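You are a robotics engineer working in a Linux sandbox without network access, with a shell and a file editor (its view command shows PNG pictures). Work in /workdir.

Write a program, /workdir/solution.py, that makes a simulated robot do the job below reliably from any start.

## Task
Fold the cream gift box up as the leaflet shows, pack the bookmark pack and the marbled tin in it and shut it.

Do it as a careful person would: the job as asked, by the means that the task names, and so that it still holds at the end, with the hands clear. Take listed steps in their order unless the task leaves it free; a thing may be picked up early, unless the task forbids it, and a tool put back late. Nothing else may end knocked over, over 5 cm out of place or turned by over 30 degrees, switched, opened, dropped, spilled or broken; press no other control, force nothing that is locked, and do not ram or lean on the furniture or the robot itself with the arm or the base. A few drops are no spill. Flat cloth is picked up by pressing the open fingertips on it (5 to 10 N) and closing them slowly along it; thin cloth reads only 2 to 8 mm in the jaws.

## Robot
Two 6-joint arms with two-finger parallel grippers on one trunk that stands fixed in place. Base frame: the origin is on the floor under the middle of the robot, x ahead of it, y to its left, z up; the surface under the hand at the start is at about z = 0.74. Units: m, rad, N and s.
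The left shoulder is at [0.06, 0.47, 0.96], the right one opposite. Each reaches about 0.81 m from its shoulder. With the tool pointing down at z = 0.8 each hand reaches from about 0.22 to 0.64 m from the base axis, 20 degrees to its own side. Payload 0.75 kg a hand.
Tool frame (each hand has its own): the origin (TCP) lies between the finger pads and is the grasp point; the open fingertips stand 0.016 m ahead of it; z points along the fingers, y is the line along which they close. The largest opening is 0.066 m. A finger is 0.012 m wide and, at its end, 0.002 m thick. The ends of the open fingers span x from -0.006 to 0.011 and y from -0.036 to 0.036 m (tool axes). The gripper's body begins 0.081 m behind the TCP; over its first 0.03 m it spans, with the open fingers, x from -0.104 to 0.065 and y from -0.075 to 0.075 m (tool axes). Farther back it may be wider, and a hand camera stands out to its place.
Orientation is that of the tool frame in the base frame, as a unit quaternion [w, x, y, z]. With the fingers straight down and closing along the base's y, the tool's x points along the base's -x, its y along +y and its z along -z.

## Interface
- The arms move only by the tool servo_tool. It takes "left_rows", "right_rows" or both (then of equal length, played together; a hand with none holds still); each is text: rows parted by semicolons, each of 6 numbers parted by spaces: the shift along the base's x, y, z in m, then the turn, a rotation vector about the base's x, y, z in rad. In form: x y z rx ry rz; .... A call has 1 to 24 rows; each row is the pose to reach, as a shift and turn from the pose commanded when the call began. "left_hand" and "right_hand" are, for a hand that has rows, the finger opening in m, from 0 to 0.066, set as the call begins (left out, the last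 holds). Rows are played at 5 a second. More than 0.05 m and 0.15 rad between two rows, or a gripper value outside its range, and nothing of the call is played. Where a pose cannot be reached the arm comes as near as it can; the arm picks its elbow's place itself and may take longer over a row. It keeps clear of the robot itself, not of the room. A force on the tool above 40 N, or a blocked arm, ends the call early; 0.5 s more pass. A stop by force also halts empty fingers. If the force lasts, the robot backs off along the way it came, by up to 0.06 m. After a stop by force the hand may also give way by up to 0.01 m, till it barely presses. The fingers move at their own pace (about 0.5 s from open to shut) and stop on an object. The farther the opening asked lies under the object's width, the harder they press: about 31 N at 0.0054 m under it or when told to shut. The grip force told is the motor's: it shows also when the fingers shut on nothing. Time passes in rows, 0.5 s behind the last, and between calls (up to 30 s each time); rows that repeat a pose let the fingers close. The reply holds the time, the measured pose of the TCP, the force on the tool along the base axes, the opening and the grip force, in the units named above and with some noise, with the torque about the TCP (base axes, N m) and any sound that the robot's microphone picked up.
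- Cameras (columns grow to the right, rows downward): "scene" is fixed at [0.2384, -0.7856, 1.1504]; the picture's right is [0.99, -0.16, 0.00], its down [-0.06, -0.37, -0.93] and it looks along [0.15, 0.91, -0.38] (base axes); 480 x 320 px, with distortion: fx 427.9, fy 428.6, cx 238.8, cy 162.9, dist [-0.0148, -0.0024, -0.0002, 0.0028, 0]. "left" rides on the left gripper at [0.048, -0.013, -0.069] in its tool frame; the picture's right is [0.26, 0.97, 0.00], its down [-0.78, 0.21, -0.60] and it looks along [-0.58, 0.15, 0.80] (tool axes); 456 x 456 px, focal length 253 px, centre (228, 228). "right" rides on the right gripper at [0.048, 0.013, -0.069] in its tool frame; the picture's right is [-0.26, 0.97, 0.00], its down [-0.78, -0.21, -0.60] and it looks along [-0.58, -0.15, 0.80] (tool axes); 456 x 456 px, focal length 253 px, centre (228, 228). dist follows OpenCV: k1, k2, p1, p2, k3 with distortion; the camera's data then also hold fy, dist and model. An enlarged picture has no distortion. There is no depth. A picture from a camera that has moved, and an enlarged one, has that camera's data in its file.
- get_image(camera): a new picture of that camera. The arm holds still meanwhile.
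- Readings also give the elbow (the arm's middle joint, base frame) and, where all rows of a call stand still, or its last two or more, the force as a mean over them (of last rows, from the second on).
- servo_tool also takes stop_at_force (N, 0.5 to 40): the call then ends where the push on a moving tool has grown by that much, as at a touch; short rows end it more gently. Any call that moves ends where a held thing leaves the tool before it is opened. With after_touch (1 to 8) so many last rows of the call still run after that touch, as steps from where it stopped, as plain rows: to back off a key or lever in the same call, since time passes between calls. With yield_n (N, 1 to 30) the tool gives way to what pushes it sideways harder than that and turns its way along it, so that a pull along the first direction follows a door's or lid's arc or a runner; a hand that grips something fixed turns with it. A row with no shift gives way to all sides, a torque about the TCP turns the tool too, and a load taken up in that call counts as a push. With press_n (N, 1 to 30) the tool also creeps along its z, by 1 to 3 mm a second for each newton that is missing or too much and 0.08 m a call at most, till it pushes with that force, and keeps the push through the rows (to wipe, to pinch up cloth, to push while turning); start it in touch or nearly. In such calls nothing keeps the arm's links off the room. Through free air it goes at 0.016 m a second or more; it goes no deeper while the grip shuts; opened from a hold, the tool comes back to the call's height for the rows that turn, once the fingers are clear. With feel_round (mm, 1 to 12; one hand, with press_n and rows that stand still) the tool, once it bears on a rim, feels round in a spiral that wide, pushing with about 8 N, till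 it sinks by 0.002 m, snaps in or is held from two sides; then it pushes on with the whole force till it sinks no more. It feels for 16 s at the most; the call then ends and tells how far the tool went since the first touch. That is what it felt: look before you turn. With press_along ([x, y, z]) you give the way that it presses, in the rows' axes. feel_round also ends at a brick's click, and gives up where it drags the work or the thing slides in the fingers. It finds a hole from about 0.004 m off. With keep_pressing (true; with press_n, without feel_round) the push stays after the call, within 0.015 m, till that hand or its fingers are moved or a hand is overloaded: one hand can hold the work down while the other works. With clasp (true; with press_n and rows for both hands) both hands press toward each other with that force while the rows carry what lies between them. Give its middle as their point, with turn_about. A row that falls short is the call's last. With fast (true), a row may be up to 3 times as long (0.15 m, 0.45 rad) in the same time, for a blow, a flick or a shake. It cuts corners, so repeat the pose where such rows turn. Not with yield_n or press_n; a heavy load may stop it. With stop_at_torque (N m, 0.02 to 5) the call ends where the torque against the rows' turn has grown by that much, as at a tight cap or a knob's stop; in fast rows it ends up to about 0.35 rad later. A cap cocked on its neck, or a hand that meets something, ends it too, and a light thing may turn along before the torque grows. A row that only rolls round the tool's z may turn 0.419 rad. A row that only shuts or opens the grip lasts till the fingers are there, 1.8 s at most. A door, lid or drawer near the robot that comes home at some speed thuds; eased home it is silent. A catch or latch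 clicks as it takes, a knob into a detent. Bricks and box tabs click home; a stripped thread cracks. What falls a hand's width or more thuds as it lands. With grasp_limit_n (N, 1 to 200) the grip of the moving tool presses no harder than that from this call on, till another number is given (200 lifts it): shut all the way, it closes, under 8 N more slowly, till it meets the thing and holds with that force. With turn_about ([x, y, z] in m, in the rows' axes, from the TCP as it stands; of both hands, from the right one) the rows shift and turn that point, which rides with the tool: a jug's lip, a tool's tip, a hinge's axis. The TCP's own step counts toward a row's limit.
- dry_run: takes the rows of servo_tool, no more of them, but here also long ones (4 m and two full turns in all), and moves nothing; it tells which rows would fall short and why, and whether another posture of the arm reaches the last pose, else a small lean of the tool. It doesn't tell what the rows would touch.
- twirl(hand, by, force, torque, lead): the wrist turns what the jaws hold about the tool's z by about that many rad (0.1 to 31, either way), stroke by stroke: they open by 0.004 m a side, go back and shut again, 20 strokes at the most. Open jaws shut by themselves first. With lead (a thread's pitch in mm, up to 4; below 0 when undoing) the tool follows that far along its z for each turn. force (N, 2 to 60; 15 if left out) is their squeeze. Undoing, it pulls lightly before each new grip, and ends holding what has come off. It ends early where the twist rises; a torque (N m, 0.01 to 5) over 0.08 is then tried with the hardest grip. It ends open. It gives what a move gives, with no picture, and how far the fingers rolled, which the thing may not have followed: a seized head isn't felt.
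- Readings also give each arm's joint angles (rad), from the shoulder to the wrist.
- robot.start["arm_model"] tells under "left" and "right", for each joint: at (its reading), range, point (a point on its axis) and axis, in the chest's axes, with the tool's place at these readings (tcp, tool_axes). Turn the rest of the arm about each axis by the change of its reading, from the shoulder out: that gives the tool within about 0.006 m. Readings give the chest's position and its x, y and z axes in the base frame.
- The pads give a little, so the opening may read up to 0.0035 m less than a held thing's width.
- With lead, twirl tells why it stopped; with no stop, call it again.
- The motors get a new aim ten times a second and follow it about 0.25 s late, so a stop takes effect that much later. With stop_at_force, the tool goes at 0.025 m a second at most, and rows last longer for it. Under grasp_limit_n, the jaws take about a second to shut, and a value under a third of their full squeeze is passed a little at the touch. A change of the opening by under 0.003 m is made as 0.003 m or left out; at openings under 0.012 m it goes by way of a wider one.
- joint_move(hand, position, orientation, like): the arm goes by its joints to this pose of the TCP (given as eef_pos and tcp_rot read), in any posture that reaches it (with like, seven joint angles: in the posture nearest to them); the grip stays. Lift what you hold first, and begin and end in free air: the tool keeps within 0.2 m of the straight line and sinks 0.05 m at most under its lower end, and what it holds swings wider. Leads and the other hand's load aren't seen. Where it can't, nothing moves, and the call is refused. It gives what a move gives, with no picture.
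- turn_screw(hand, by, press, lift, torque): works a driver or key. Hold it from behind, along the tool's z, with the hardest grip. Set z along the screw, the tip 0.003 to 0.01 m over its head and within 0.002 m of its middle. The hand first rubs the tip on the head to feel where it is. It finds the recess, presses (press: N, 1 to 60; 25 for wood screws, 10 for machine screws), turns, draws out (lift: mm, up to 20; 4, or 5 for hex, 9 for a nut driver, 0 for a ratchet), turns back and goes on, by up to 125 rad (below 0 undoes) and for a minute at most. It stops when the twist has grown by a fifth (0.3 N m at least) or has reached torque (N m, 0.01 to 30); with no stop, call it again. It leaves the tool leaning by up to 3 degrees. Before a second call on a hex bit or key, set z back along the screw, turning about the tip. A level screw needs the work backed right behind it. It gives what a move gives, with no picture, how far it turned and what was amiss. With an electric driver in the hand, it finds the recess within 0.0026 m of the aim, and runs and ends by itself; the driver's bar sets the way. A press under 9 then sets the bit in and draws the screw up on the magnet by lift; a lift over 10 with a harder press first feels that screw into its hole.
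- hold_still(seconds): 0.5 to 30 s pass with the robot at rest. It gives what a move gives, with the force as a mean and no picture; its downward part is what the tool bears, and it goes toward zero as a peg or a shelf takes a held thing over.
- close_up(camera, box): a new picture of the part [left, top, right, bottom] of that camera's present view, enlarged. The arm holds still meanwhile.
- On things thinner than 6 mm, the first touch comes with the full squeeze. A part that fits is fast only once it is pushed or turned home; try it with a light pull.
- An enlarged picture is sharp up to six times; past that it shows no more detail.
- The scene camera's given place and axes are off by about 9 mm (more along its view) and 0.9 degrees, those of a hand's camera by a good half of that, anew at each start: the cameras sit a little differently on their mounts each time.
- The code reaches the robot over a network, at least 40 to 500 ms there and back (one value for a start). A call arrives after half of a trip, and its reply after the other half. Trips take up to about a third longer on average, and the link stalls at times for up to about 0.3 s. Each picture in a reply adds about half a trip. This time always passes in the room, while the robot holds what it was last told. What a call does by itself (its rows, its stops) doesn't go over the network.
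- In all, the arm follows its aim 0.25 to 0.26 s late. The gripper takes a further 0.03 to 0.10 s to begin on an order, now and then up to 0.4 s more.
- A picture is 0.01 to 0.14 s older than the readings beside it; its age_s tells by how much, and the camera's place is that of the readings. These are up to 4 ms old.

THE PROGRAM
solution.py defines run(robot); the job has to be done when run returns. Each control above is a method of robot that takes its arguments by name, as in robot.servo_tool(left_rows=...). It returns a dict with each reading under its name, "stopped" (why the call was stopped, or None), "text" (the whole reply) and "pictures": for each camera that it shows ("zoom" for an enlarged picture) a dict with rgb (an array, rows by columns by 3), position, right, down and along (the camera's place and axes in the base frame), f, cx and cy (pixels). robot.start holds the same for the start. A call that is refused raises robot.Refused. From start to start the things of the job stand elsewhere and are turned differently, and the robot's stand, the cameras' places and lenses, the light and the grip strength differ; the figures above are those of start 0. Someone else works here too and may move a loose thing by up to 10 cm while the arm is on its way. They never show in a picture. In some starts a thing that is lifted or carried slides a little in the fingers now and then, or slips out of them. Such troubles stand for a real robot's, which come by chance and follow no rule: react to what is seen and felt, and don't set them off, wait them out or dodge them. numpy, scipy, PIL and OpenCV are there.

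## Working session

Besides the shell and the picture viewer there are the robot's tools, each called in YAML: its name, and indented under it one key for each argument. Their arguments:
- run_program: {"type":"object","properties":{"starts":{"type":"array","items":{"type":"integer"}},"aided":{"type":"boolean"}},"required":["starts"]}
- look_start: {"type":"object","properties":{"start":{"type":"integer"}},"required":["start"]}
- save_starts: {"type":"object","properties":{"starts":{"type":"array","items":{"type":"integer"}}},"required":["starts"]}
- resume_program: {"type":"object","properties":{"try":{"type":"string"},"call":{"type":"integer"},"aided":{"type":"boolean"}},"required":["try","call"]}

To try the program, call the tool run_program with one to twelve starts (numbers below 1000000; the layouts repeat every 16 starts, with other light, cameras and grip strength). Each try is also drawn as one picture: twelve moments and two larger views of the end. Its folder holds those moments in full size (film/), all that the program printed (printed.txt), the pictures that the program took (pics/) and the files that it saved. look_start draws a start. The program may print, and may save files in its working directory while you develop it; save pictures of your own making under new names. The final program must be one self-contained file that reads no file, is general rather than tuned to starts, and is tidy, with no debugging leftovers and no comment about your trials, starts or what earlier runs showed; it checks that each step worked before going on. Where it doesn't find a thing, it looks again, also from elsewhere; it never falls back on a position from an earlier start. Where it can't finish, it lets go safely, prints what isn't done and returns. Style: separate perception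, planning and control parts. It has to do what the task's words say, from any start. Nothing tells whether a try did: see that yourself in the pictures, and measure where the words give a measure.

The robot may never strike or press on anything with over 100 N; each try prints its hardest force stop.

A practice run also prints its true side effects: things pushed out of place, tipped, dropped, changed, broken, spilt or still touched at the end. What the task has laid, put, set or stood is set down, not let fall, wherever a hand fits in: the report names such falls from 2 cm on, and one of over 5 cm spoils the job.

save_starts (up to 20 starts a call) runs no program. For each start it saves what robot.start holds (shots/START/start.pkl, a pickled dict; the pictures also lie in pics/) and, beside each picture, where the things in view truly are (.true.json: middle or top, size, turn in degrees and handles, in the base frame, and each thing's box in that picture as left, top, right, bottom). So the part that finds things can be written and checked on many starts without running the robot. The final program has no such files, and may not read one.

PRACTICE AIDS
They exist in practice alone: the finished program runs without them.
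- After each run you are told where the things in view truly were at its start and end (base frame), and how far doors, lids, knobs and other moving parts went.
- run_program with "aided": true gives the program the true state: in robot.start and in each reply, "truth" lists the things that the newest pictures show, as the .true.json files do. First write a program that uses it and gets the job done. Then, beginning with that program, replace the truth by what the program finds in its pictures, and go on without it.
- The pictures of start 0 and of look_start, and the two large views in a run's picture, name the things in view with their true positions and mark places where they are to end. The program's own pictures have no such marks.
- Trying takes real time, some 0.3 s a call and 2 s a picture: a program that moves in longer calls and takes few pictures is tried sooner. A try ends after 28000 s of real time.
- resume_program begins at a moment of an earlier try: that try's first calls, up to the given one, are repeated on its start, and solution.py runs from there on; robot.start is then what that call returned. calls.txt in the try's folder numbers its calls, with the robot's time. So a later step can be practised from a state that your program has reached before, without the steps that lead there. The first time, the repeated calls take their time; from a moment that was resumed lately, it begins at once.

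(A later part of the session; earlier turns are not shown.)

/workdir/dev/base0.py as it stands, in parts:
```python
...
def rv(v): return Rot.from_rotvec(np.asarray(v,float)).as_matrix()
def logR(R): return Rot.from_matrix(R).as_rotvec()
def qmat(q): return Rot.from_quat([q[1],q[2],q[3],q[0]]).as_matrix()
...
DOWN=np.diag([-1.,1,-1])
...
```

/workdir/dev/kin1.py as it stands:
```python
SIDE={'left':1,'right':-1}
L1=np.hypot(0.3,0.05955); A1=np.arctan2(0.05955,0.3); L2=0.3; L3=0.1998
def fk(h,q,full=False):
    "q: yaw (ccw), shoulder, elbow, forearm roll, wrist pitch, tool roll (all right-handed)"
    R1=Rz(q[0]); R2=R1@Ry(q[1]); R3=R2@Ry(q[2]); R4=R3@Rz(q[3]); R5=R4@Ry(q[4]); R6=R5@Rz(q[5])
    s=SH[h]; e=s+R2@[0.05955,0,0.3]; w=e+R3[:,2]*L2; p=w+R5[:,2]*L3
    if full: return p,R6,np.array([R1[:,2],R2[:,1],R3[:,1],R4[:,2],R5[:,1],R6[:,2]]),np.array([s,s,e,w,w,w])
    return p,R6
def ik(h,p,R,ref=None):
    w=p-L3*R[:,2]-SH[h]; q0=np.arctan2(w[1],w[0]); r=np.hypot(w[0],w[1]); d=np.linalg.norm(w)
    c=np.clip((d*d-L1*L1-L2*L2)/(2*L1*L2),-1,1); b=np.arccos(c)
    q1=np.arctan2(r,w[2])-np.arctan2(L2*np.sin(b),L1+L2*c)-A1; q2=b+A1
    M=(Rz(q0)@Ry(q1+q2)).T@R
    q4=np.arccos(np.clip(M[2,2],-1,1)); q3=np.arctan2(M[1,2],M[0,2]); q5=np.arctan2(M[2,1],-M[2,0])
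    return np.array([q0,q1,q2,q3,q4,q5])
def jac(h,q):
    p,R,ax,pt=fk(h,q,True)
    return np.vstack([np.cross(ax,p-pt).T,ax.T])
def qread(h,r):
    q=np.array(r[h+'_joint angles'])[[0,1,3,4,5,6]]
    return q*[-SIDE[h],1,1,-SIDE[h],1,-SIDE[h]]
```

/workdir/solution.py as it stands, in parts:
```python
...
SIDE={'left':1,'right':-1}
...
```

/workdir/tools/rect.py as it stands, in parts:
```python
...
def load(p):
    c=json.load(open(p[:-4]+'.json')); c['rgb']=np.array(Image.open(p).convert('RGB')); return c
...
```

run_program:
  starts: [12]
  aided: true

```text
start 12: the program ran to its end; ended at 44 s after 52 calls; force stops 0; side effects: none; picture: runs/006_start12/film.png
truly, at the start (base frame, m): cream gift box middle [0.387, 0.029, 0.741], turned 2.0 degrees; bookmark pack middle [0.295, -0.261, 0.749], turned -161.0 degrees; cream gift box inside top [0.387, 0.031, 0.743], turned 2.0 degrees; marbled tin middle [0.39, -0.251, 0.75], turned 44.0 degrees; cream gift box back wall middle [0.384, 0.119, 0.741], turned to -0.0 degrees (shut 90.0, open 0.0); cream gift box left back ear middle [0.269, 0.115, 0.741], turned to 0.0 degrees (shut 90.0, open 0.0); cream gift box left side middle [0.272, 0.026, 0.741], turned to 0.0 degrees (shut 90.0, open 0.0); cream gift box lid middle [0.382, 0.204, 0.741], turned to -0.0 degrees (shut 90.0, open 0.0); cream gift box left lid wing middle [0.277, 0.204, 0.741], turned to 0.0 degrees (shut 90.0, open 0.0); cream gift box front wall middle [0.389, -0.061, 0.741], turned to -0.0 degrees (shut 90.0, open 0.0); cream gift box right back ear middle [0.499, 0.122, 0.741], turned to 0.0 degrees (shut 90.0, open 0.0); cream gift box left front ear middle [0.274, -0.067, 0.741], turned to -0.0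 degrees (shut 90.0, open 0.0); cream gift box right side middle [0.502, 0.032, 0.741], turned to 0.0 degrees (shut 90.0, open 0.0); cream gift box inner wall middle [0.391, -0.115, 0.741], turned to 0.0 degrees (shut 90.0, open 0.0); cream gift box wall top middle [0.39, -0.088, 0.741], turned to -0.0 degrees (shut 90.0, open 0.0); cream gift box right lid wing middle [0.486, 0.21, 0.741], turned to 0.0 degrees (shut 90.0, open 0.0)
truly, at the end (base frame, m): cream gift box middle [0.387, 0.029, 0.741], turned 2.0 degrees; bookmark pack middle [0.295, -0.261, 0.749], turned -161.0 degrees; cream gift box inside top [0.387, 0.031, 0.743], turned 2.0 degrees; marbled tin middle [0.39, -0.251, 0.75], turned 44.0 degrees; cream gift box front wall middle [0.389, -0.061, 0.741], turned to -0.0 degrees (shut 90.0, open 0.0); cream gift box wall top middle [0.39, -0.088, 0.741], turned to -0.0 degrees (shut 90.0, open 0.0); cream gift box inner wall middle [0.391, -0.115, 0.741], turned to 0.0 degrees (shut 90.0, open 0.0); cream gift box right front ear middle [0.504, -0.06, 0.741], turned to -0.0 degrees (shut 90.0, open 0.0); cream gift box left front ear middle [0.274, -0.067, 0.741], turned to -0.0 degrees (shut 90.0, open 0.0); cream gift box right side middle [0.502, 0.032, 0.741], turned to 0.0 degrees (shut 90.0, open 0.0); cream gift box left side middle [0.272, 0.026, 0.741], turned to 0.0 degrees (shut 90.0, open 0.0); cream gift box back wall middle [0.384, 0.119, 0.741], turned to -0.0 degrees (shut 90.0, open 0.0); cream gift box right back ear middle [0.499, 0.122, 0.741], turned to 0.0 degrees (shut 90.0, open 0.0); cream gift box left back ear middle [0.269, 0.115, 0.741], turned to 0.0 degrees (shut 90.0, open 0.0); cream gift box lid middle [0.382,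 0.204, 0.741], turned to -0.0 degrees (shut 90.0, open 0.0); cream gift box right lid wing middle [0.486, 0.21, 0.741], turned to 0.0 degrees (shut 90.0, open 0.0)
truly, parts that move: cream gift box back wall turns from 90 (shut) to 0 (open) degrees: -0 at the start, -0 to -0 on the way, -0 at the end; cream gift box left back ear turns from 90 (shut) to 0 (open) degrees: 0 at the start, 0 to 0 on the way, 0 at the end; cream gift box left side turns from 90 (shut) to 0 (open) degrees: 0 at the start, 0 to 0 on the way, 0 at the end; cream gift box lid turns from 90 (shut) to 0 (open) degrees: -0 at the start, -0 to -0 on the way, -0 at the end; cream gift box left lid wing turns from 90 (shut) to 0 (open) degrees: 0 at the start, 0 to 0 on the way, 0 at the end; cream gift box front wall turns from 90 (shut) to 0 (open) degrees: -0 at the start, -0 to -0 on the way, -0 at the end; cream gift box right back ear turns from 90 (shut) to 0 (open) degrees: 0 at the start, 0 to 0 on the way, 0 at the end; cream gift box left front ear turns from 90 (shut) to 0 (open) degrees: -0 at the start, -0 to -0 on the way, -0 at the end
.0, -2.0] [0.12, -0.19, 0.08]
j2  0 23.5 [-2.6 -6.5 -6.2] [  7  -2 -16 -15  -2  17] [-1.8, -1.5, -1.1] [-0.15, 0.06, 0.05]
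j2 -1 24.3 [-3.6 -6.5 -7.5] [  8  -2 -23 -26   7  29] [-4.8, -4.6, -1.8] [0.12, -0.23, 0.02]
j2  0 25.1 [ 0.3 -2.6 -2.9] [  7  -2  -8 -18   8  24] [4.0, 4.2, -1.6] [0.14, -0.03, -0.04]
j3  1 25.9 [ 0.2 -3.3 -3.4] [  6  -2 -10 -10   9  18] [4.2, 5.7, -0.5] [-0.08, -0.01, 0.04]
j3  2 26.6 [ 0.4 -3.7 -3.3] [  6  -1 -12  -8  10  15] [3.7, 4.1, -2.2] [0.13, -0.18, 0.0]
j3  3 27.4 [ 0.2 -3.6 -3.4] [  5  -1 -10  -4   7   8] [2.1, 3.5, -1.3] [0.02, -0.12, 0.03]
j3  2 28.2 [-0.9 -3.2 -3.5] [  6  -1 -12 -17   8  18] [2.6, 2.1, -1.0] [0.05, 0.05, -0.04]
j3  1 29.0 [-1.3 -2.7 -3.4] [  6  -1 -11 -25   7  20] [2.2, 2.0, 0.0] [0.01, 0.09, -0.04]
j3  0 29.8 [-1.7 -2.5 -3.6] [  6  -1 -11 -25   6  19] [1.9, 1.6, -1.1] [0.06, 0.05, -0.05]
j3 -1 30.6 [-1.4 -3.1 -3.9] [  6  -1 -12 -19   7  17] [2.5, 2.3, 0.5] [0.0, 0.1, -0.03]
j3  0 31.4 [-1.  -3.7 -3.7] [  7  -1 -12 -17   6  23] [-3.0, -1.6, -0.8] [0.1, -0.19, 0.06]
j4  1 32.1 [-0.  -2.  -3.4] [  6  -1 -14 -15  20  19] [4.6, 5.1, -2.4] [0.21, -0.1, -0.04]
j4  2 32.9 [-0.2 -2.7 -3.4] [  6   0 -14 -14  16  16] [4.1, 4.2, -2.7] [0.25, -0.08, -0.01]
j4  3 33.7 [-0.6 -3.2 -3.8] [  5   0 -15  -9  15  12] [2.5, 1.9, -1.3] [0.16, -0.17, 0.03]
j4  2 34.5 [-2.2 -4.2 -4.5] [  6   0 -17 -18   8  18] [2.1, 2.9, 0.4] [-0.21, 0.1, 0.07]
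j4  1 35.2 [-2.2 -5.6 -4.7] [  6   0 -15 -12   0  13] [0.1, -0.7, -0.5] [-0.14, 0.23, -0.04]
j4  0 36.0 [-1.  -4.3 -4.2] [  6  -1 -14 -12   7  15] [1.5, 1.8, -1.9] [-0.12, 0.21, -0.02]
j4 -1 36.8 [-2.3 -4.6 -4.7] [  6  -1 -14 -20   2  20] [1.2, 1.9, -0.8] [-0.21, 0.14, 0.06]
j4  0 37.6 [-1.4 -3.7 -4.2] [  6  -1 -15 -19  10  20] [-0.9, 0.1, -2.1] [0.15, -0.14, -0.04]
j5  1 38.4 [-1.3 -4.1 -4.2] [  6   0 -15 -15   9  17] [2.4, 2.9, -0.7] [-0.02, 0.05, -0.06]
j5  2 39.2 [-1.1 -4.4 -4. ] [  5   1 -16  -9  10  13] [0.6, 0.6, -0.8] [0.02, -0.08, 0.03]
j5  3 39.9 [-1.1 -4.4 -4. ] [  6   0 -15 -10   7  15] [3.4, 3.5, -1.4] [0.0, 0.07, -0.02]
j5  2 40.7 [-2.1 -3.5 -4. ] [  6   0 -15 -22   8  23] [0.3, 0.6, -0.7] [-0.11, 0.08, 0.03]
j5  1 41.5 [-2.1 -4.4 -4.3] [  6  -1 -13 -18   2  14] [-4.6, -5.1, -0.5] [0.24, -0.1, -0.09]
j5  0 42.4 [-1.8 -4.5 -4.2] [  5   0 -14 -13   3   7] [-0.6, -1.2, 0.6] [-0.16, 0.18, -0.02]
j5 -1 43.2 [-1.8 -4.4 -4.1] [  6   0 -14 -15   3  10] [-0.7, -0.7, 0.1] [-0.15, 0.22, -0.07]
j5  0 43.9 [-1.8 -4.3 -4. ] [  6   0 -15 -15   5  21] [-3.1, -5.0, -0.4] [0.2, -0.16, 0.01]
```

```bash
cd /workdir; d=$(ls -d runs/* | tail -1); head -30 $d/printed.txt
```

```text
start 0.0 [0. 0. 0.] [0 0 0 0 0 0] [-0.2, -0.4, -0.3] [0.04, -0.01, -0.01]
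zero 1.3 [ 0.4  0.3 -0.1] [-1  0  0  1  2 -1] [5.7, 2.2, 2.7] [-0.02, 0.2, -0.01]
go 3.7 [-3.2 -5.4  0.7] [  5  15 -23 -17   0  17] [-5.5, -7.4, 3.6] [-0.19, 0.12, 0.01]
hold 5.2 [-2.5 -4.6  1. ] [  6  14 -20 -19   1  19] [-6.2, -6.0, 2.9] [-0.18, 0.12, 0.02]
zero 6.0 [-2.4 -4.5  1. ] [  6  13 -20 -19   1  19] [-5.6, -6.2, 1.9] [-0.19, 0.14, 0.01]
j0  1 6.8 [-1.  -4.5  1.2] [  7  13 -19 -14   5  15] [-5.9, -7.9, 1.6] [0.22, -0.08, -0.03]
j0  2 7.6 [-0.6 -5.2  0.4] [  9  12 -20 -21   5  24] [-4.5, -6.5, 2.4] [0.08, -0.11, 0.04]
j0  3 8.4 [-1.2 -4.3  0.3] [  6  10 -18 -15   5  19] [-5.9, -8.2, 2.2] [0.07, 0.01, -0.01]
j0  2 9.2 [-3.1 -3.   0.3] [  2  10 -16 -17   0  20] [-5.2, -7.1, 1.9] [0.17, -0.15, 0.04]
j0  1 10.0 [-2.7 -1.8  0.7] [  1  10 -17 -15   9  17] [-0.6, -0.7, 1.1] [-0.14, 0.17, -0.06]
j0  0 10.8 [-2.1 -1.8  0.9] [  3  10 -17 -18  10  18] [-2.1, -1.4, 2.0] [-0.01, -0.05, 0.06]
j0 -1 11.6 [-2.3 -1.7  0.8] [  2  10 -17 -14  10  13] [-0.5, -0.8, 2.2] [-0.13, 0.18, -0.04]
j0  0 12.4 [ 0.3 -3.9  0.6] [  9  10 -17 -20  11  20] [-1.1, -1.5, 2.4] [-0.09, 0.06, -0.03]
j1  1 13.2 [ 0.6 -3.4  2.8] [  9  14 -17 -19  10  21] [-2.4, -2.7, 2.1] [0.08, -0.03, -0.02]
j1  2 14.0 [ 0.5 -3.1  3. ] [  8  14 -18 -17  11  19] [-1.9, -3.9, 3.2] [0.01, 0.02, 0.0]
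j1  3 14.8 [ 0.8 -2.8  4. ] [  8  17 -19 -15  13  15] [0.9, -0.7, 3.8] [-0.14, 0.18, 0.0]
j1  2 15.6 [-1.4 -5.4 -4.6] [  8   0 -18 -16   9  23] [-0.4, -1.2, -0.4] [-0.15, 0.04, 0.02]
j1  1 16.4 [ -3.2  -7.4 -12.4] [  7 -14 -19 -16  10  20] [3.8, 3.2, -4.5] [-0.23, 0.1, 0.04]
j1  0 17.1 [ -4.2  -7.5 -14.8] [  8 -19 -18 -23   7  23] [0.4, 1.5, -6.6] [0.13, -0.17, 0.02]
j1 -1 17.9 [ -3.7  -7.5 -14.6] [  8 -18 -17 -19   5  20] [3.2, 3.9, -4.5] [-0.14, 0.12, 0.02]
j1  0 18.7 [-1.4 -4.8 -5.6] [  7  -2 -17 -18  10  19] [-0.2, 0.0, -1.4] [0.0, 0.02, 0.05]
j2  1 19.5 [-0.3 -3.6 -3.8] [  7  -1 -13 -14  10  18] [1.6, 1.8, -2.2] [0.15, -0.17, 0.03]
j2  2 20.4 [-0.7 -3.6 -4.2] [  6  -2 -13 -15  11  17] [2.8, 2.9, -1.5] [0.1, -0.15, 0.0]
j2  3 21.2 [ 1.2 -2.6 -2.4] [ 7 -2 -7 -7  9 11] [4.0, 4.9, -0.9] [0.19, -0.08, -0.02]
j2  2 21.9 [-2.7 -7.  -6.8] [  7  -2 -22 -13   8  15] [-0.3, -0.1, -1.8] [-0.1, 0.2, -0.02]
j2  1 22.7 [-2.6 -6.6 -6.3] [  7  -2 -19 -13   3  13] [-4.0, -5.0, -2.0] [0.12, -0.19, 0.08]
j2  0 23.5 [-2.6 -6.5 -6.2] [  7  -2 -16 -15  -2  17] [-1.8, -1.5, -1.1] [-0.15, 0.06, 0.05]
j2 -1 24.3 [-3.6 -6.5 -7.5] [  8  -2 -23 -26   7  29] [-4.8, -4.6, -1.8] [0.12, -0.23, 0.02]
j2  0 25.1 [ 0.3 -2.6 -2.9] [  7  -2  -8 -18   8  24] [4.0, 4.2, -1.6] [0.14, -0.03, -0.04]
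j3  1 25.9 [ 0.2 -3.3 -3.4] [  6  -2 -10 -10   9  18] [4.2, 5.7, -0.5] [-0.08, -0.01, 0.04]
```

```bash
cd /workdir; cat > dev/v.py <<'E'
exec(open('/workdir/dev/base0.py').read());exec(open('/workdir/dev/kin1.py').read())
def grav(h,q):
    p,R,ax,pt=fk(h,q,True)
    M=[(0.8,(pt[1]+pt[2])/2,1),(0.7,(pt[2]+pt[3])/2,2),(0.75,p-R@[0.01,0,0.115],5)]
    return np.array([sum(m*9.81*np.cross(c-pt[j],[0,0,-1])@ax[j] for m,c,k in M if j<=k) for j in range(6)])
for run,hs in (('004_start12',('left','right')),('006_start12',('right',))):
 st,log=pickle.load(open('runs/%s/log.pkl'%run,'rb'))
 for h in hs:
  R0=qmat(st[h+'_tcp_rot']); print('start rot off',logR(DOWN.T@R0)*1e3, st[h+'_eef_pos'])
  prevc=ik(h,np.array(st[h+'_eef_pos']),R0);prev=prevc;A=[];y=[];jj=[]
  c0=(np.array(st[h+'_eef_pos']),R0)
  for n,k,r,cmd in log:
    if n!='servo_tool' or h+'_rows' not in k: continue
    rows=np.array([[float(v) for v in w.split()] for w in k[h+'_rows'].split(';')])
    qs=[ik(h,c0[0]+w[:3],rv(w[3:])@c0[1]) for w in rows]; c0=cmd[h]
    qc=qs[-1]; q=ik(h,np.array(r[h+'_eef_pos']),qmat(r[h+'_tcp_rot']))
    s=np.zeros(6); qq=prevc.copy()
    dd=np.array([3,17,7,8,7,5])*1e-3
    for j in range(6):
        seq=[prevc[j]]+[x[j] for x in qs]
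        pos=prevc[j]
        ext=(qc[j]-min(seq[-5:]),max(seq[-5:])-qc[j])
        if ext[0]>1.7*dd[j] and ext[1]<1e-3 and q[j]-prev[j]>.002: s[j]=1
        if ext[1]>1.7*dd[j] and ext[0]<1e-3 and q[j]-prev[j]<-.002: s[j]=-1
    Ji=np.linalg.inv(jac(h,qc)); B=np.c_[Ji[:,:3],Ji[:,3:]@cmd[h][1]]
    X=np.c_[B,np.diag(grav(h,q)),np.diag(s)]
    for j in range(6):
        if s[j]: A.append(X[j]);y.append(qc[j]-q[j]);jj.append(j)
    prev=q;prevc=qc
  A=np.array(A);y=np.array(y)*1e3;jj=np.array(jj)
  pr=np.diag(2/np.r_[[10]*3,[20]*3,[10]*6,[20]*6])
  x=np.linalg.lstsq(np.r_[A,pr],np.r_[y,np.zeros(18)],rcond=None)[0]; r=y-A@x
  print(h,np.round(x[:6],1),np.round(x[6:12],1),np.round(x[12:],1),[(int((jj==j).sum()),round(float(r[jj==j].std()),1)) for j in range(6) if (jj==j).any()])
print(grav(h,q))
E
python3 dev/v.py; python3 - <<'E'
import pickle
for i in range(16):
    s=pickle.load(open(f'/workdir/shots/{i}/start.pkl','rb')); print(i,s['left_eef_pos'],s['left_tcp_rot'],s['right_eef_pos'],s['right_tcp_rot'],s['pictures']['scene']['position'],s['pictures']['scene']['f'],s['pictures']['left']['f'])
E
```

```text
start rot off [-13.9996   9.9997   5.9998] [0.3432, 0.0796, 1.0252]
left [ -0.6   0.3  -8.7 -16.5  11.   -2.8] [ -0.   -2.1  -2.8   0.  -33.2  -1.6] [ 2.1 12.4  8.2  0.   3.5  5.1] [(9, 1.9), (7, 3.4), (10, 3.1), (10, 2.5), (9, 3.3)]
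start rot off [ 5.9999 13.9997 -2.    ] [0.4707, -0.3227, 0.9864]
right [-0.9  0.5 -8.9  8.1 18.1 -1.3] [ -0.   -3.6  -0.6  -0.  -19.5  -1.9] [ 2.3 17.3 10.5  2.4  4.8  2.3] [(8, 1.4), (9, 1.9), (10, 4.2), (1, 0.0), (9, 3.9), (8, 2.7)]
start rot off [ 5.9999 13.9997 -2.    ] [0.4707, -0.3227, 0.9864]
right [-1.1 -0.1  0.4  7.   5.9 -1.8] [-0.   2.1 -4.7 -3.1  1.8  0.3] [2.7 1.2 4.  5.8 5.8 1.3] [(9, 1.3), (1, 0.0), (6, 2.7), (8, 4.4), (9, 3.7), (9, 4.7)]
[ 0.      6.9084  2.8378 -0.003   0.2773  0.0004]
0 [0.346, 0.0666, 0.9769] [-0.004, 0.003, 1.0, 0.007] [0.3659, -0.1995, 1.0089] [-0.005, -0.001, 1.0, -0.005] [ 0.2384 -0.7856  1.1504] 427.9 252.7
1 [0.3474, 0.0556, 0.9963] [-0.005, 0.003, 1.0, 0.006] [0.4422, -0.2878, 1.0119] [-0.007, -0.001, 1.0, -0.002] [-0.2565 -0.5142  1.2336] 427.9 252.7
2 [0.395, 0.3975, 1.0002] [-0.007, 0.001, 1.0, 0.003] [0.3528, -0.0032, 0.9815] [-0.005, -0.002, 1.0, -0.008] [-0.1364 -0.2036  1.0818] 420.1 252.7
3 [0.2722, 0.0972, 1.0612] [-0.003, 0.003, 1.0, 0.007] [0.3943, -0.2684, 1.0465] [-0.006, -0.001, 1.0, -0.004] [ 0.1266 -1.1714  1.1128] 427.9 252.7
4 [0.2757, 0.0872, 1.0588] [-0.004, 0.002, 1.0, 0.007] [0.3105, -0.1677, 1.0697] [-0.005, -0.002, 1.0, -0.004] [-0.2321 -0.3908  1.2694] 427.9 252.7
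5 [0.446, 0.3362, 1.0266] [-0.008, 0.001, 1.0, 0.003] [0.3499, -0.0359, 0.98] [-0.005, -0.004, 1.0, -0.007] [-0.2216  0.0799  1.2077] 427.9 252.7
6 [0.4017, 0.1094, 0.9654] [-0.006, 0.003, 1.0, 0.006] [0.3392, -0.2434, 1.0742] [-0.006, -0.001, 1.0, -0.004] [ 0.296  -0.7956  1.1623] 427.9 252.7
7 [0.3359, 0.3451, 0.978] [-0.005, 0.001, 1.0, 0.002] [0.3046, -0.5726, 1.0325] [-0.01, 0.001, 1.0, 0.004] [-0.5059 -0.2653  1.3542] 427.9 252.7
8 [0.284, 0.0472, 1.051] [-0.005, 0.003, 1.0, 0.008] [0.3896, -0.322, 1.0469] [-0.006, -0.001, 1.0, -0.003] [ 0.0102 -0.7449  1.212 ] 420.2 252.7
9 [0.2817, 0.0621, 1.047] [-0.004, 0.003, 1.0, 0.007] [0.357, -0.216, 0.9983] [-0.005, -0.001, 1.0, -0.004] [0.1467 0.2768 2.0507] 427.9 252.7
10 [0.3271, 0.133, 0.9916] [-0.004, 0.002, 1.0, 0.006] [0.3112, -0.7285, 0.9593] [-0.01, 0.001, 1.0, 0.01] [-0.2077  0.4636  1.1567] 375.4 252.7
11 [0.3466, 0.0635, 1.0102] [-0.004, 0.003, 1.0, 0.007] [0.4655, -0.3239, 0.978] [-0.006, -0.002, 1.0, -0.003] [-0.2     0.4554  1.2136] 419.1 252.7
12 [0.3432, 0.0796, 1.0252] [-0.005, 0.003, 1.0, 0.007] [0.4707, -0.3227, 0.9864] [-0.007, -0.001, 1.0, -0.003] [0.0384 0.06   1.7101] 425.5 252.7
13 [0.345, 0.3026, 1.0516] [-0.007, 0.001, 1.0, 0.003] [0.3496, -0.041, 0.9789] [-0.005, -0.003, 1.0, -0.007] [0.5156 0.3982 1.7486] 359.7 252.7
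14 [0.3401, 0.0931, 1.012] [-0.005, 0.002, 1.0, 0.007] [0.3601, -0.2113, 1.0287] [-0.003, -0.001, 1.0, -0.005] [ 0.1792 -0.8055  1.162 ] 427.9 252.7
15 [0.2864, 0.032, 1.0675] [-0.004, 0.003, 1.0, 0.007] [0.3236, -0.3104, 0.9996] [-0.005, -0.001, 1.0, -0.004] [ 0.1707 -0.0257  1.7008] 328.3 252.7
```

```bash
cd /workdir; cat > dev/ctl1.py <<'E'
import numpy as np, pickle, cv2
from scipy.spatial.transform import Rotation as Rot
np.set_printoptions(precision=4, suppress=True, linewidth=200)
def rv(v): return Rot.from_rotvec(np.asarray(v,float)).as_matrix()
def logR(R): return Rot.from_matrix(R).as_rotvec()
def qmat(q): return Rot.from_quat([q[1],q[2],q[3],q[0]]).as_matrix()
def Rz(a): c,s=np.cos(a),np.sin(a); return np.array([[c,-s,0],[s,c,0],[0,0,1.]])
def Ry(a): c,s=np.cos(a),np.sin(a); return np.array([[c,0,s],[0,1.,0],[-s,0,c]])
def Rx(a): c,s=np.cos(a),np.sin(a); return np.array([[1.,0,0],[0,c,-s],[0,s,c]])
D=np.pi/180
DOWN=np.diag([-1.,1,-1])
SH={'left':np.array([0.06,0.47,0.96]),'right':np.array([0.06,-0.47,0.96])}
def tool(az,tilt,roll=0): return Rz(az)@Ry(-tilt)@DOWN@Rz(roll)
E
cat dev/kin1.py >> dev/ctl1.py; cat >> dev/ctl1.py <<'E'
def grav(h,q):
    p,R,ax,pt=fk(h,q,True)
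    M=[(0.8,(pt[1]+pt[2])/2,1),(0.7,(pt[2]+pt[3])/2,2),(0.75,p-R@[0.01,0,0.115],5)]
    return np.array([sum(m*9.81*np.cross(c-pt[j],[0,0,-1])@ax[j] for m,c,k in M if j<=k) for j in range(6)])
TIP=np.array([0.0025,0,0.016])
def tip(p,R,y=0,x=0): 
    "TCP pose that puts the fingertip point (offset y along the closing axis) at p"
    return np.asarray(p,float)-R@(TIP+[x,y,0]),R
class Arm:
    def __init__(s,h,start):
        s.h=h; s.dq=np.zeros(6); s.dz=0.
        s.cmd=(np.array(start[h+'_eef_pos'])+[0,0,0.008],DOWN.copy())
        s.th=np.r_[np.zeros(6),0,-1.5,-3,-10,-20,-2,2.5,15,8,6,6,4]*1e-3
        s.P=np.diag((np.r_[1.5,1.5,3,1,1,1,0.01,1.5,3,10,15,3,1,4,3,3,3,3]*1e-3)**2)
        s.read(start); s.sg=np.zeros(6); s.qd=s.q.copy(); s.goal=s.pose()
    def read(s,r):
        s.q=ik(s.h,np.array(r[s.h+'_eef_pos']),qmat(r[s.h+'_tcp_rot'])); s.F=np.array(r[s.h+'_ft_force']); s.w=r[s.h+'_width']
    def pose(s):
        p,R=fk(s.h,s.q+s.dq); return p+[0,0,s.dz],R
    def tip(s,y=0):
        p,R=s.pose(); return p+R@(TIP+[0,y,0])
    def X(s,q,sg):
        J=jac(s.h,q); Ji=J.T@np.linalg.inv(J@J.T+1e-6*np.eye(6))
        return np.c_[Ji[:,:3],Ji[:,3:]@fk(s.h,q)[1],np.diag(grav(s.h,q)),np.diag(sg)]
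    def command(s,p,R):
        qd=ik(s.h,p-[0,0,s.dz],R)-s.dq; d=qd-s.qd
        s.run=np.where(d*s.run>=0,s.run+d,d)
        s.sg=np.where(abs(s.run)>0.0015,np.sign(s.run),s.sg); s.qd=qd
        return fk(s.h,qd+s.X(qd,s.sg)@s.th)
    def learn(s,q0):
        qc=ik(s.h,*s.cmd); X=s.X(s.q,s.sg); e=qc-s.q
        for j in range(6):
            if abs(s.run[j])>0.012 and (s.q[j]-q0[j])*s.sg[j]>0.008:
                x=X[j]; k=s.P@x/(x@s.P@x+(np.array([1.5,2,3,4,4,4])[j]*1e-3)**2); s.th=s.th+k*(e[j]-x@s.th); s.P=s.P-np.outer(k,x@s.P)
class Bot:
    def __init__(s,robot):
        s.r=robot; s.last=robot.start; s.log=[]; s.a={h:Arm(h,robot.start) for h in SH}; s.n=0; s.T={}
        for a in s.a.values(): a.run=np.zeros(6)
        s.note(robot.start)
    def note(s,r):
        for t in r.get('truth',[]): s.T[t['name'].replace('cream gift box','').strip() or 'box']=t
    def call(s,name,**k):
        r=getattr(s.r,name)(**k); s.n+=1
        if 'left_eef_pos' in r:
            s.last=r
            for a in s.a.values(): a.read(r)
        s.note(r); s.fresh=[t['name'].replace('cream gift box','').strip() or 'box' for t in r.get('truth',[])]
        s.log.append((name,k,dict(r),{h:a.pose() for h,a in s.a.items()}))
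        return r
    def save(s): pickle.dump((dict(s.r.start),s.log),open('log.pkl','wb'))
    def move(s,step=0.035,astep=0.12,hands={},hold=0,free=False,fix=0,**k):
        goals={h:k.pop(h) for h in SH if h in k}
        goals={h:(g if isinstance(g,list) else [g]) for h,g in goals.items()}
        n=max(len(g) for g in goals.values())
        path={h:[] for h in goals}; cur={h:s.a[h].goal for h in goals}; q0={h:s.a[h].q for h in goals}
        def between(a,b,m):
            w=logR(b[1]@a[1].T); return [(a[0]+(b[0]-a[0])*j/m,rv(w*j/m)@a[1]) for j in range(1,m+1)]
        def count(a,b,st,ast): return max(int(np.ceil(np.linalg.norm(b[0]-a[0])/st)),int(np.ceil(np.linalg.norm(logR(b[1]@a[1].T))/ast)),1)
        last={h:s.a[h].cmd for h in goals}
        for i in range(n):
            nx={h:g[min(i,len(g)-1)] for h,g in goals.items()}
            m=max(count(cur[h],nx[h],step,astep) for h in goals)
            seg={h:between(cur[h],nx[h],m) for h in goals}
            for j in range(m):
                c={h:s.a[h].command(*seg[h][j]) for h in goals}
                mm=max(count(last[h],c[h],0.049,0.148) for h in goals)
                for h in goals: path[h]+=between(last[h],c[h],mm)
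                last=c
            cur=nx
        for h in goals: path[h]+= [path[h][-1]]*hold; s.a[h].goal=cur[h]
        N=len(next(iter(path.values())))
        for a in range(0,N,24):
            kw=dict(k)
            for h in goals:
                p0,R0=s.a[h].cmd
                kw[h+'_rows']=';'.join(' '.join('%.5f'%v for v in np.r_[p-p0,logR(R@R0.T)]) for p,R in path[h][a:a+24])
                if h in hands: kw[h+'_hand']=hands[h]
                s.a[h].cmd=path[h][a:a+24][-1]
            r=s.call('servo_tool',**kw)
            if r['stopped']:
                print('STOP',r['stopped'])
                for h in goals:
                    A=s.a[h]; A.cmd=fk(h,A.q+A.X(A.q,np.zeros(6))@A.th); A.goal=A.pose(); A.qd=A.q
                return r
        if free:
            for h in goals: s.a[h].learn(q0[h])
        for _ in range(fix):
            for h in goals:
                A=s.a[h]; A.run=np.zeros(6); A.qd=A.q.copy()
            s.move(**{h:cur[h] for h in goals})
        return r
    def err(s,h):
        p,R=s.a[h].pose(); g=s.a[h].goal; return np.round((p+R@TIP-g[0]-g[1]@TIP)*1000,1),np.round(logR(R@g[1].T)/D,1)
    def angles(s):
        T=s.T
        return ' '.join('%s=%g%s'%(''.join(w[0] for w in n.split()) if n!='lid flap' else 'flap',t['now'],'' if n in s.fresh else '?') for n,t in sorted(T.items()) if 'now' in t and abs(t['now'])>0.5)+(' box %s %s tilt %s'%(T['box']['centre'],T['box']['yaw'],T['box']['tilt']) if 'box' in T else '')
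E
cat > dev/e4.py <<'E'
def run(robot):
    b=Bot(robot)
    b.a['left'].dq=np.array([0.8745,0.3423,-0.5602,-1.666,1.2834,4.716])*D
    b.a['right'].dq=np.array([0.3089,-0.0764,0.0818,-0.076,-0.795,3.1295])*D
    C=np.array([0.387,0.029,0.74]); Y=Rz(1.7*D)
    W=lambda x,y,z: C+Y@np.array([x,y,z])/1000
    def loc(p): return np.round(Y.T@(p-C)*1000,1)
    def show(tag,h,y=0): print(tag,h,'tip',loc(b.a[h].tip(y)),'err',b.err(h)[0],b.a[h].F,'w',b.a[h].w,b.angles())
    try:
        b.call('get_image',camera='scene')
        h='left'
        # tool y along box -x/+x
        R=Y@tool(-90*D,0)     # tool y = +x
        print(R[:,1])
        b.move(left=tip(W(-110,30,60),R),free=True); show('above',h)
        b.move(left=tip(W(-100,60,100),R),free=True); show('above',h)
        b.move(left=tip(W(-113,30,20),R),free=True); show('above',h)
        A=0.033
        Rr=lambda a: Y@Ry(a*D)@Y.T@R    # a>0 raises the -x finger
        b.move(left=tip(W(-78,30,8),Rr(-1.5),A),step=0.005); show('near',h,A)
        b.move(left=tip(W(-78,30,-6),Rr(-1.5),A),step=0.005); show('press',h,A); print(loc(b.a[h].tip(-A)))
        for w in (0.062,0.058):
            b.move(left=tip(W(-78,30,-6),Rr(-1.5),w/2),hands={h:w},hold=1); show('close',h,w/2)
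        for a in (5,10,15,20,25):
            b.move(left=tip(W(-78,30,-6),Rr(a),w/2),astep=0.04); show('roll',h,w/2)
        b.call('close_up',camera='scene',box=[120,150,300,270])
        b.call('get_image',camera='left')
        b.move(left=tip(W(-78,30,-6),Rr(a),A),hands={h:0.066},hold=2); show('open',h,A)
        b.move(left=tip(W(-90,30,70),R,A),hands={h:0.066},hold=2); show('up',h,A)
        b.call('get_image',camera='left'); show('up',h,A)
    finally: b.save()
E
cat dev/ctl1.py dev/e4.py > solution.py
```

```text
(no output)
```

run_program:
  starts: [12]
  aided: true

```text
start 12: the program ran to its end; ended at 19 s after 18 calls; force stops 0; side effects: none; picture: runs/007_start12/film.png
truly, at the start (base frame, m): cream gift box middle [0.387, 0.029, 0.741], turned 2.0 degrees; bookmark pack middle [0.295, -0.261, 0.749], turned -161.0 degrees; cream gift box inside top [0.387, 0.031, 0.743], turned 2.0 degrees; marbled tin middle [0.39, -0.251, 0.75], turned 44.0 degrees; cream gift box back wall middle [0.384, 0.119, 0.741], turned to -0.0 degrees (shut 90.0, open 0.0); cream gift box left back ear middle [0.269, 0.115, 0.741], turned to 0.0 degrees (shut 90.0, open 0.0); cream gift box left side middle [0.272, 0.026, 0.741], turned to 0.0 degrees (shut 90.0, open 0.0); cream gift box lid middle [0.382, 0.204, 0.741], turned to -0.0 degrees (shut 90.0, open 0.0); cream gift box left lid wing middle [0.277, 0.204, 0.741], turned to 0.0 degrees (shut 90.0, open 0.0); cream gift box front wall middle [0.389, -0.061, 0.741], turned to -0.0 degrees (shut 90.0, open 0.0); cream gift box right back ear middle [0.499, 0.122, 0.741], turned to 0.0 degrees (shut 90.0, open 0.0); cream gift box left front ear middle [0.274, -0.067,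 0.741], turned to -0.0 degrees (shut 90.0, open 0.0); cream gift box right side middle [0.502, 0.032, 0.741], turned to 0.0 degrees (shut 90.0, open 0.0); cream gift box inner wall middle [0.391, -0.115, 0.741], turned to 0.0 degrees (shut 90.0, open 0.0); cream gift box wall top middle [0.39, -0.088, 0.741], turned to -0.0 degrees (shut 90.0, open 0.0); cream gift box right lid wing middle [0.486, 0.21, 0.741], turned to 0.0 degrees (shut 90.0, open 0.0)
truly, at the end (base frame, m): cream gift box middle [0.389, 0.025, 0.741], turned 2.0 degrees; bookmark pack middle [0.295, -0.261, 0.749], turned -161.0 degrees; cream gift box inside top [0.389, 0.027, 0.743], turned 2.0 degrees; marbled tin middle [0.39, -0.251, 0.75], turned 44.0 degrees; cream gift box left side middle [0.274, 0.021, 0.742], turned to 0.1 degrees (shut 90.0, open 0.0); cream gift box left back ear middle [0.271, 0.111, 0.742], turned to 0.1 degrees (shut 90.0, open 0.0); cream gift box left front ear middle [0.278, -0.071, 0.742], turned to 0.2 degrees (shut 90.0, open 0.0); cream gift box back wall middle [0.386, 0.115, 0.742], turned to 0.0 degrees (shut 90.0, open 0.0); cream gift box left lid wing middle [0.279, 0.199, 0.742], turned to 0.0 degrees (shut 90.0, open 0.0); cream gift box front wall middle [0.393, -0.065, 0.742], turned to 0.3 degrees (shut 90.0, open 0.0); cream gift box lid middle [0.383, 0.2, 0.742], turned to -0.0 degrees (shut 90.0, open 0.0); cream gift box wall top middle [0.393, -0.092, 0.742], turned to -0.0 degrees (shut 90.0, open 0.0); cream gift box inner wall middle [0.394, -0.118, 0.742], turned to -0.0 degrees (shut 90.0, open 0.0); cream gift box right side middle [0.504, 0.029, 0.742], turned to 0.1 degrees (shut 90.0, open 0.0); cream gift box right back ear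 middle [0.501, 0.119, 0.742], turned to 0.0 degrees (shut 90.0, open 0.0); cream gift box lid flap middle [0.38, 0.281, 0.742], turned to 0.0 degrees (shut 90.0, open 0.0)
truly, parts that move: cream gift box back wall turns from 90 (shut) to 0 (open) degrees: -0 at the start, -0 to 0.1 on the way, 0 at the end; cream gift box left back ear turns from 90 (shut) to 0 (open) degrees: 0 at the start, 0 to 0.1 on the way, 0.1 at the end; cream gift box left side turns from 90 (shut) to 0 (open) degrees: 0 at the start, 0 to 9.2 on the way, 0.1 at the end; cream gift box lid turns from 90 (shut) to 0 (open) degrees: -0 at the start, -0.1 to -0 on the way, -0 at the end; cream gift box left lid wing turns from 90 (shut) to 0 (open) degrees: 0 at the start, 0 to 0 on the way, 0 at the end; cream gift box front wall turns from 90 (shut) to 0 (open) degrees: -0 at the start, -0 to 0.4 on the way, 0.3 at the end; cream gift box right back ear turns from 90 (shut) to 0 (open) degrees: 0 at the start, 0 to 0 on the way, 0 at the end; cream gift box left front ear turns from 90 (shut) to 0 (open) degrees: -0 at the start, -0 to 0.2 on the way, 0.2 at the end
[0.9996 0.0297 0.    ]
above left tip [-111.6   30.6   57.1] err [-1.6  0.5 -2.9] [ 1.6 -1.4  3.1] w 0.0659  box [0.387, 0.029, 0.741] 2.0 tilt 0
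above left tip [-101.8   59.7  100. ] err [-1.7 -0.4  0. ] [  4.7 -10.   -3.2] w 0.0659  box [0.387, 0.029, 0.741] 2.0 tilt 0
above left tip [-114.5   29.1   20.6] err [-1.4 -0.9  0.6] [-3.9  7.2  3.2] w 0.0659  box [0.387, 0.029, 0.741] 2.0 tilt 0
near left tip [-78.6  31.4   6.6] err [-0.6  1.7 -1.2] [ 0.  -0.2  2.6] w 0.0659  box [0.387, 0.029, 0.741] 2.0 tilt 0
press left tip [-77.5  30.    2. ] err [ 0.5 -0.1  7.9] [-2.3  7.3 19.6] w 0.0655  box [0.388, 0.028, 0.741] 2.0 tilt 0
[-143.5   29.8    0. ]
close left tip [-75.8  26.6   2. ] err [ 2.3 -3.6  7.8] [-6.9 11.9 13.9] w 0.0612  box [0.39, 0.024, 0.741] 2.0 tilt 0
close left tip [-77.2  26.4   2. ] err [ 1.  -3.7  7.9] [-5.1  7.  13.8] w 0.0597  box [0.389, 0.024, 0.741] 2.0 tilt 0
roll left tip [-76.6  26.    2.2] err [ 1.5 -4.2  8.3] [-7.  11.5 13.7] w 0.0593 ls=9.2 box [0.39, 0.024, 0.741] 2.0 tilt 0
roll left tip [-75.7  25.7   2.2] err [ 2.4 -4.4  8. ] [-5.1  8.6 11.6] w 0.0577  box [0.39, 0.024, 0.741] 2.0 tilt 0
roll left tip [-76.   26.    2.2] err [ 2.1 -4.1  8.2] [-6.   9.4 13.5] w 0.0573  box [0.39, 0.024, 0.741] 2.0 tilt 0
roll left tip [-75.8  26.    2.3] err [ 2.4 -4.   8.4] [-5.2  8.9 11.7] w 0.0573  box [0.39, 0.024, 0.741] 2.0 tilt 0
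roll left tip [-75.8  26.    2.5] err [ 2.3 -3.9  8.5] [-5.3  8.2  9.2] w 0.0577  box [0.39, 0.024, 0.741] 2.0 tilt 0
open left tip [-75.1  25.2   2.6] err [ 3.1 -4.5  8.6] [  8.2 -10.7   2.1] w 0.0655  box [0.391, 0.023, 0.741] 2.0 tilt 0
up left tip [-90.5  29.1  69.7] err [-0.5 -0.7 -0.3] [  6.4 -11.6  -4. ] w 0.0655  box [0.389, 0.025, 0.741] 2.0 tilt 0
up left tip [-90.5  29.1  69.7] err [-0.5 -0.7 -0.3] [  6.4 -11.6  -4. ] w 0.0655  box [0.389, 0.025, 0.741] 2.0 tilt 0
```

```bash
cd /workdir; cat >> dev/ctl1.py <<'E'
from PIL import Image
def box_frame(b):
    T=b.T; c=np.array(T['box']['centre']); c[2]=0.74
    loc={'left side':(-91.5,0),'right side':(91.5,0),'front wall':(0,-66.6),'back wall':(0,66.6),'box':(0,0)}
    if abs(T['back wall']['now'])<3: loc['lid']=(0,113.6)
    if abs(T['back wall']['now'])<3 and abs(T['lid']['now'])<3: loc.update({'lid flap':(0,236.5),'left lid wing':(-87,175.3),'right lid wing':(87,175.3)})
    if abs(T['front wall']['now'])<3: loc.update({'wall top':(0,-113.7)})
    ns=[n for n in loc if n in b.fresh]
    A=np.array([loc[n] for n in ns])/1000; B=np.array([T[n].get('pivot',T[n]['centre'])[:2] for n in ns])
    a=A-A.mean(0);bb=B-B.mean(0); y=np.arctan2((a[:,0]*bb[:,1]-a[:,1]*bb[:,0]).sum(),(a*bb).sum()) if len(ns)>2 else T['box']['yaw']*D
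    Y=Rz(y); c[:2]=B.mean(0)-Y[:2,:2]@A.mean(0)
    return c,Y
def shot(b,cam,P,size,name,cal=None):
    "upright enlarged view of world point P, size = half width in m"
    if cam=='scene':
        c=b.r.start['pictures']['scene'] if 'scene' in b.r.start.get('pictures',{}) else b.scene
        t=np.array(c['position']); Rc=np.stack([c['right'],c['down'],c['along']],1); f,cx,cy=c['f'],c['cx'],c['cy']; asp=1.5; Wd,H=480,320
    else:
        p,R=b.a[cam].pose(); sg=SIDE[cam]; t=p+R@[0.048,-0.013*sg,-0.069]
        Rc=R@np.array([[.26*sg,.97,0],[-.78,.21*sg,-.6],[-.58,.15*sg,.8]]).T; f,cx,cy=252.7,228,228; asp=1; Wd=H=456
    d=(P-t)@Rc; u,v=cx+f*d[0]/d[2],cy+f*d[1]/d[2]; w=min(size/d[2]*f,H/2-1)
    u=np.clip(u,w*asp,Wd-w*asp); v=np.clip(v,w,H-w)
    r=b.call('close_up',camera=cam,box=[float(u-w*asp),float(v-w),float(u+w*asp),float(v+w)]); c=r['pictures']['zoom']
    t=np.array(c['position']); z=(P-t); dist=np.linalg.norm(z); z/=dist; x=np.cross(z,[0,0,1]); x/=np.linalg.norm(x); y=np.cross(z,x)
    X,Yy=np.meshgrid(np.linspace(-1,1,400)*size/dist,np.linspace(-1,1,400)*size/dist); Dv=z+X[...,None]*x+Yy[...,None]*y
    den=Dv@c['along']; im=cv2.remap((255*(c['rgb']/255.)**0.7).astype(np.uint8),(c['cx']+c['f']*(Dv@c['right'])/den).astype('f4'),(c['cy']+c['f']*(Dv@c['down'])/den).astype('f4'),cv2.INTER_LINEAR)
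    cv2.putText(im,name,(3,395),0,0.45,(255,255,0),1); b.shots=getattr(b,'shots',[])+[im]
    n=len(b.shots); cols=min(n,4); M=np.zeros((400*((n+cols-1)//cols),400*cols,3),np.uint8)
    for i,m in enumerate(b.shots): M[400*(i//cols):400*(i//cols)+400,400*(i%cols):400*(i%cols)+400]=m
    Image.fromarray(M).save('shots.png')
E
cat > dev/e4.py <<'E'
def run(robot):
    b=Bot(robot)
    b.a['left'].dq=np.array([0.8745,0.3423,-0.5602,-1.666,1.2834,4.716])*D
    b.a['right'].dq=np.array([0.3089,-0.0764,0.0818,-0.076,-0.795,3.1295])*D
    b.call('get_image',camera='scene')
    C,Y=box_frame(b)
    W=lambda x,y,z: C+Y@np.array([x,y,z])/1000
    def loc(p): return np.round(Y.T@(p-C)*1000,1)
    def show(tag,h): 
        w=b.a[h].w; print(tag,'A',loc(b.a[h].tip(w/2)),'B',loc(b.a[h].tip(-w/2)),b.a[h].F,'w',w,b.last[h+'_finger_force'],b.angles())
    try:
        h='left'
        R=Y@tool(-90*D,0)
        b.move(left=tip(W(-110,30,60),R),right=tip(W(-105,-120,35),tool(90*D,35*D)),free=True)
        A=0.033
        Rr=lambda a: Y@Ry(a*D)@Y.T@R
        b.move(left=tip(W(-78,30,8),Rr(-2.5),A),step=0.01); show('near',h)
        b.move(left=tip(W(-78,30,-3),Rr(-2.5),A),step=0.005); show('press',h)
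        b.move(left=tip(W(-78,30,-3),Rr(-2.5),.03),hands={h:0.0},hold=5,grasp_limit_n=7); show('close',h)
        shot(b,'right',W(-115,30,15),0.05,'closed')
        for a in (2,6,10,15,20,25,30):
            b.move(left=tip(W(-78,30,-3),Rr(a),b.a[h].w/2),astep=0.03); show('roll%d'%a,h)
            if a in(6,15,30): shot(b,'right',W(-115,30,15),0.05,'roll%d'%a)
        b.move(left=tip(W(-78,30,-3),Rr(a),A),hands={h:0.066},hold=2); show('open',h)
        b.move(left=tip(W(-90,30,70),R,A),hands={h:0.066},hold=2); show('up',h)
    finally: b.save()
E
cat dev/ctl1.py dev/e4.py > solution.py
```

```text
(no output)
```

run_program:
  starts: [12]
  aided: true

```text
start 12: the program ran to its end; ended at 22 s after 18 calls; force stops 0; side effects: none; picture: runs/008_start12/film.png
truly, at the start (base frame, m): cream gift box middle [0.387, 0.029, 0.741], turned 2.0 degrees; bookmark pack middle [0.295, -0.261, 0.749], turned -161.0 degrees; cream gift box inside top [0.387, 0.031, 0.743], turned 2.0 degrees; marbled tin middle [0.39, -0.251, 0.75], turned 44.0 degrees; cream gift box back wall middle [0.384, 0.119, 0.741], turned to -0.0 degrees (shut 90.0, open 0.0); cream gift box left back ear middle [0.269, 0.115, 0.741], turned to 0.0 degrees (shut 90.0, open 0.0); cream gift box left side middle [0.272, 0.026, 0.741], turned to 0.0 degrees (shut 90.0, open 0.0); cream gift box lid middle [0.382, 0.204, 0.741], turned to -0.0 degrees (shut 90.0, open 0.0); cream gift box left lid wing middle [0.277, 0.204, 0.741], turned to 0.0 degrees (shut 90.0, open 0.0); cream gift box front wall middle [0.389, -0.061, 0.741], turned to -0.0 degrees (shut 90.0, open 0.0); cream gift box right back ear middle [0.499, 0.122, 0.741], turned to 0.0 degrees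 (shut 90.0, open 0.0); cream gift box left front ear middle [0.274, -0.067, 0.741], turned to -0.0 degrees (shut 90.0, open 0.0); cream gift box right side middle [0.502, 0.032, 0.741], turned to 0.0 degrees (shut 90.0, open 0.0); cream gift box inner wall middle [0.391, -0.115, 0.741], turned to 0.0 degrees (shut 90.0, open 0.0); cream gift box wall top middle [0.39, -0.088, 0.741], turned to -0.0 degrees (shut 90.0, open 0.0); cream gift box right lid wing middle [0.486, 0.21, 0.741], turned to 0.0 degrees (shut 90.0, open 0.0)
truly, at the end (base frame, m): cream gift box middle [0.393, 0.025, 0.741], turned 1.0 degrees; bookmark pack middle [0.295, -0.261, 0.749], turned -161.0 degrees; cream gift box inside top [0.393, 0.026, 0.743], turned 1.0 degrees; marbled tin middle [0.39, -0.251, 0.75], turned 44.0 degrees; cream gift box left front ear middle [0.28, -0.07, 0.742], turned to 0.5 degrees (shut 90.0, open 0.0); cream gift box left side middle [0.278, 0.022, 0.742], turned to 0.4 degrees (shut 90.0, open 0.0); cream gift box left back ear middle [0.276, 0.112, 0.742], turned to 0.3 degrees (shut 90.0, open 0.0); cream gift box wall top middle [0.396, -0.092, 0.742], turned to -0.0 degrees (shut 90.0, open 0.0); cream gift box inner wall middle [0.396, -0.119, 0.742], turned to -0.0 degrees (shut 90.0, open 0.0); cream gift box front wall middle [0.395, -0.066, 0.742], turned to 0.5 degrees (shut 90.0, open 0.0); cream gift box back wall middle [0.391, 0.115, 0.741], turned to 0.0 degrees (shut 90.0, open 0.0); cream gift box left lid wing middle [0.285, 0.2, 0.742], turned to 0.0 degrees (shut 90.0, open 0.0); cream gift box lid middle [0.389, 0.2, 0.742], turned to -0.0 degrees (shut 90.0, open 0.0); cream gift box right front ear middle [0.51, -0.065, 0.742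], turned to 0.0 degrees (shut 90.0, open 0.0); cream gift box right side middle [0.508, 0.027, 0.742], turned to 0.0 degrees (shut 90.0, open 0.0); cream gift box right back ear middle [0.506, 0.117, 0.742], turned to 0.2 degrees (shut 90.0, open 0.0)
truly, parts that move: cream gift box back wall turns from 90 (shut) to 0 (open) degrees: -0 at the start, -0 to 0.1 on the way, 0 at the end; cream gift box left back ear turns from 90 (shut) to 0 (open) degrees: 0 at the start, 0 to 0.3 on the way, 0.3 at the end; cream gift box left side turns from 90 (shut) to 0 (open) degrees: 0 at the start, 0 to 6.1 on the way, 0.4 at the end; cream gift box lid turns from 90 (shut) to 0 (open) degrees: -0 at the start, -0.1 to -0 on the way, -0 at the end; cream gift box left lid wing turns from 90 (shut) to 0 (open) degrees: 0 at the start, 0 to 0 on the way, 0 at the end; cream gift box front wall turns from 90 (shut) to 0 (open) degrees: -0 at the start, -0 to 0.5 on the way, 0.5 at the end; cream gift box right back ear turns from 90 (shut) to 0 (open) degrees: 0 at the start, 0 to 0.2 on the way, 0.2 at the end; cream gift box left front ear turns from 90 (shut) to 0 (open) degrees: -0 at the start, -0 to 0.5 on the way, 0.5 at the end
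near A [-79.   30.1   8. ] B [-144.8   30.6    5.4] [ 0.9 -1.1  3.4] w 0.0659 0.1  box [0.387, 0.029, 0.741] 2.0 tilt 0
press A [-78.7  30.1   2.2] B [-144.1   30.1   -0.6] [-3.2  5.6 15.3] w 0.0655 0.1  box [0.387, 0.029, 0.741] 2.0 tilt 0
close A [-78.2  28.2   2. ] B [-137.5   28.4   -0.8] [-5.5  9.8 10.8] w 0.0593 5.1  box [0.388, 0.027, 0.741] 2.0 tilt 0
roll2 A [-78.1  27.8   2.1] B [-137.    27.9    4.2] [-4.7 10.3  9.3] w 0.0589 4.4 ls=6.1 box [0.388, 0.027, 0.741] 2.0 tilt 0
roll6 A [-82.8  28.    2.3] B [-126.2   28.     7.1] [-3.5  7.5  7.4] w 0.0437 0.5  box [0.386, 0.026, 0.741] 2.0 tilt 0
roll10 A [-90.2  28.7   2.3] B [-109.4   28.7    5.9] [-5.7  6.7  6.2] w 0.0195 0.1  box [0.38, 0.026, 0.741] 2.0 tilt 0
roll15 A [-91.6  27.7   2.2] B [-91.6  27.7   2.2] [-7.8  9.2  5.5] w 0.0 23.4  box [0.379, 0.025, 0.741] 1.0 tilt 0
roll20 A [-85.8  25.9   2.3] B [-85.8  25.9   2.3] [-9.7  9.4  9.2] w 0.0 23.8  box [0.385, 0.023, 0.741] 1.0 tilt 0
roll25 A [-84.8  25.3   2.3] B [-84.8  25.3   2.3] [-8.6  8.7  7. ] w 0.0 23.0  box [0.386, 0.023, 0.741] 2.0 tilt 0
roll30 A [-84.8  25.5   2.3] B [-84.8  25.5   2.3] [-9.7  8.3  7. ] w 0.0 22.8  box [0.386, 0.023, 0.741] 2.0 tilt 0
open A [-77.5  26.3   2.9] B [-134.6   27.    35.8] [ 6.8 -8.4 -0.6] w 0.0659 0.2  box [0.393, 0.023, 0.741] 2.0 tilt 0
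up A [-89.5  28.9  70.1] B [-155.4   29.6   70. ] [ 4.  -8.6 -3.7] w 0.0659 0.0  box [0.393, 0.025, 0.741] 1.0 tilt 0
```

```bash
cd /workdir; d=$(ls -d runs/* | tail -1); cp $d/shots.png tmp/m.png
```

```text
(no output)
```

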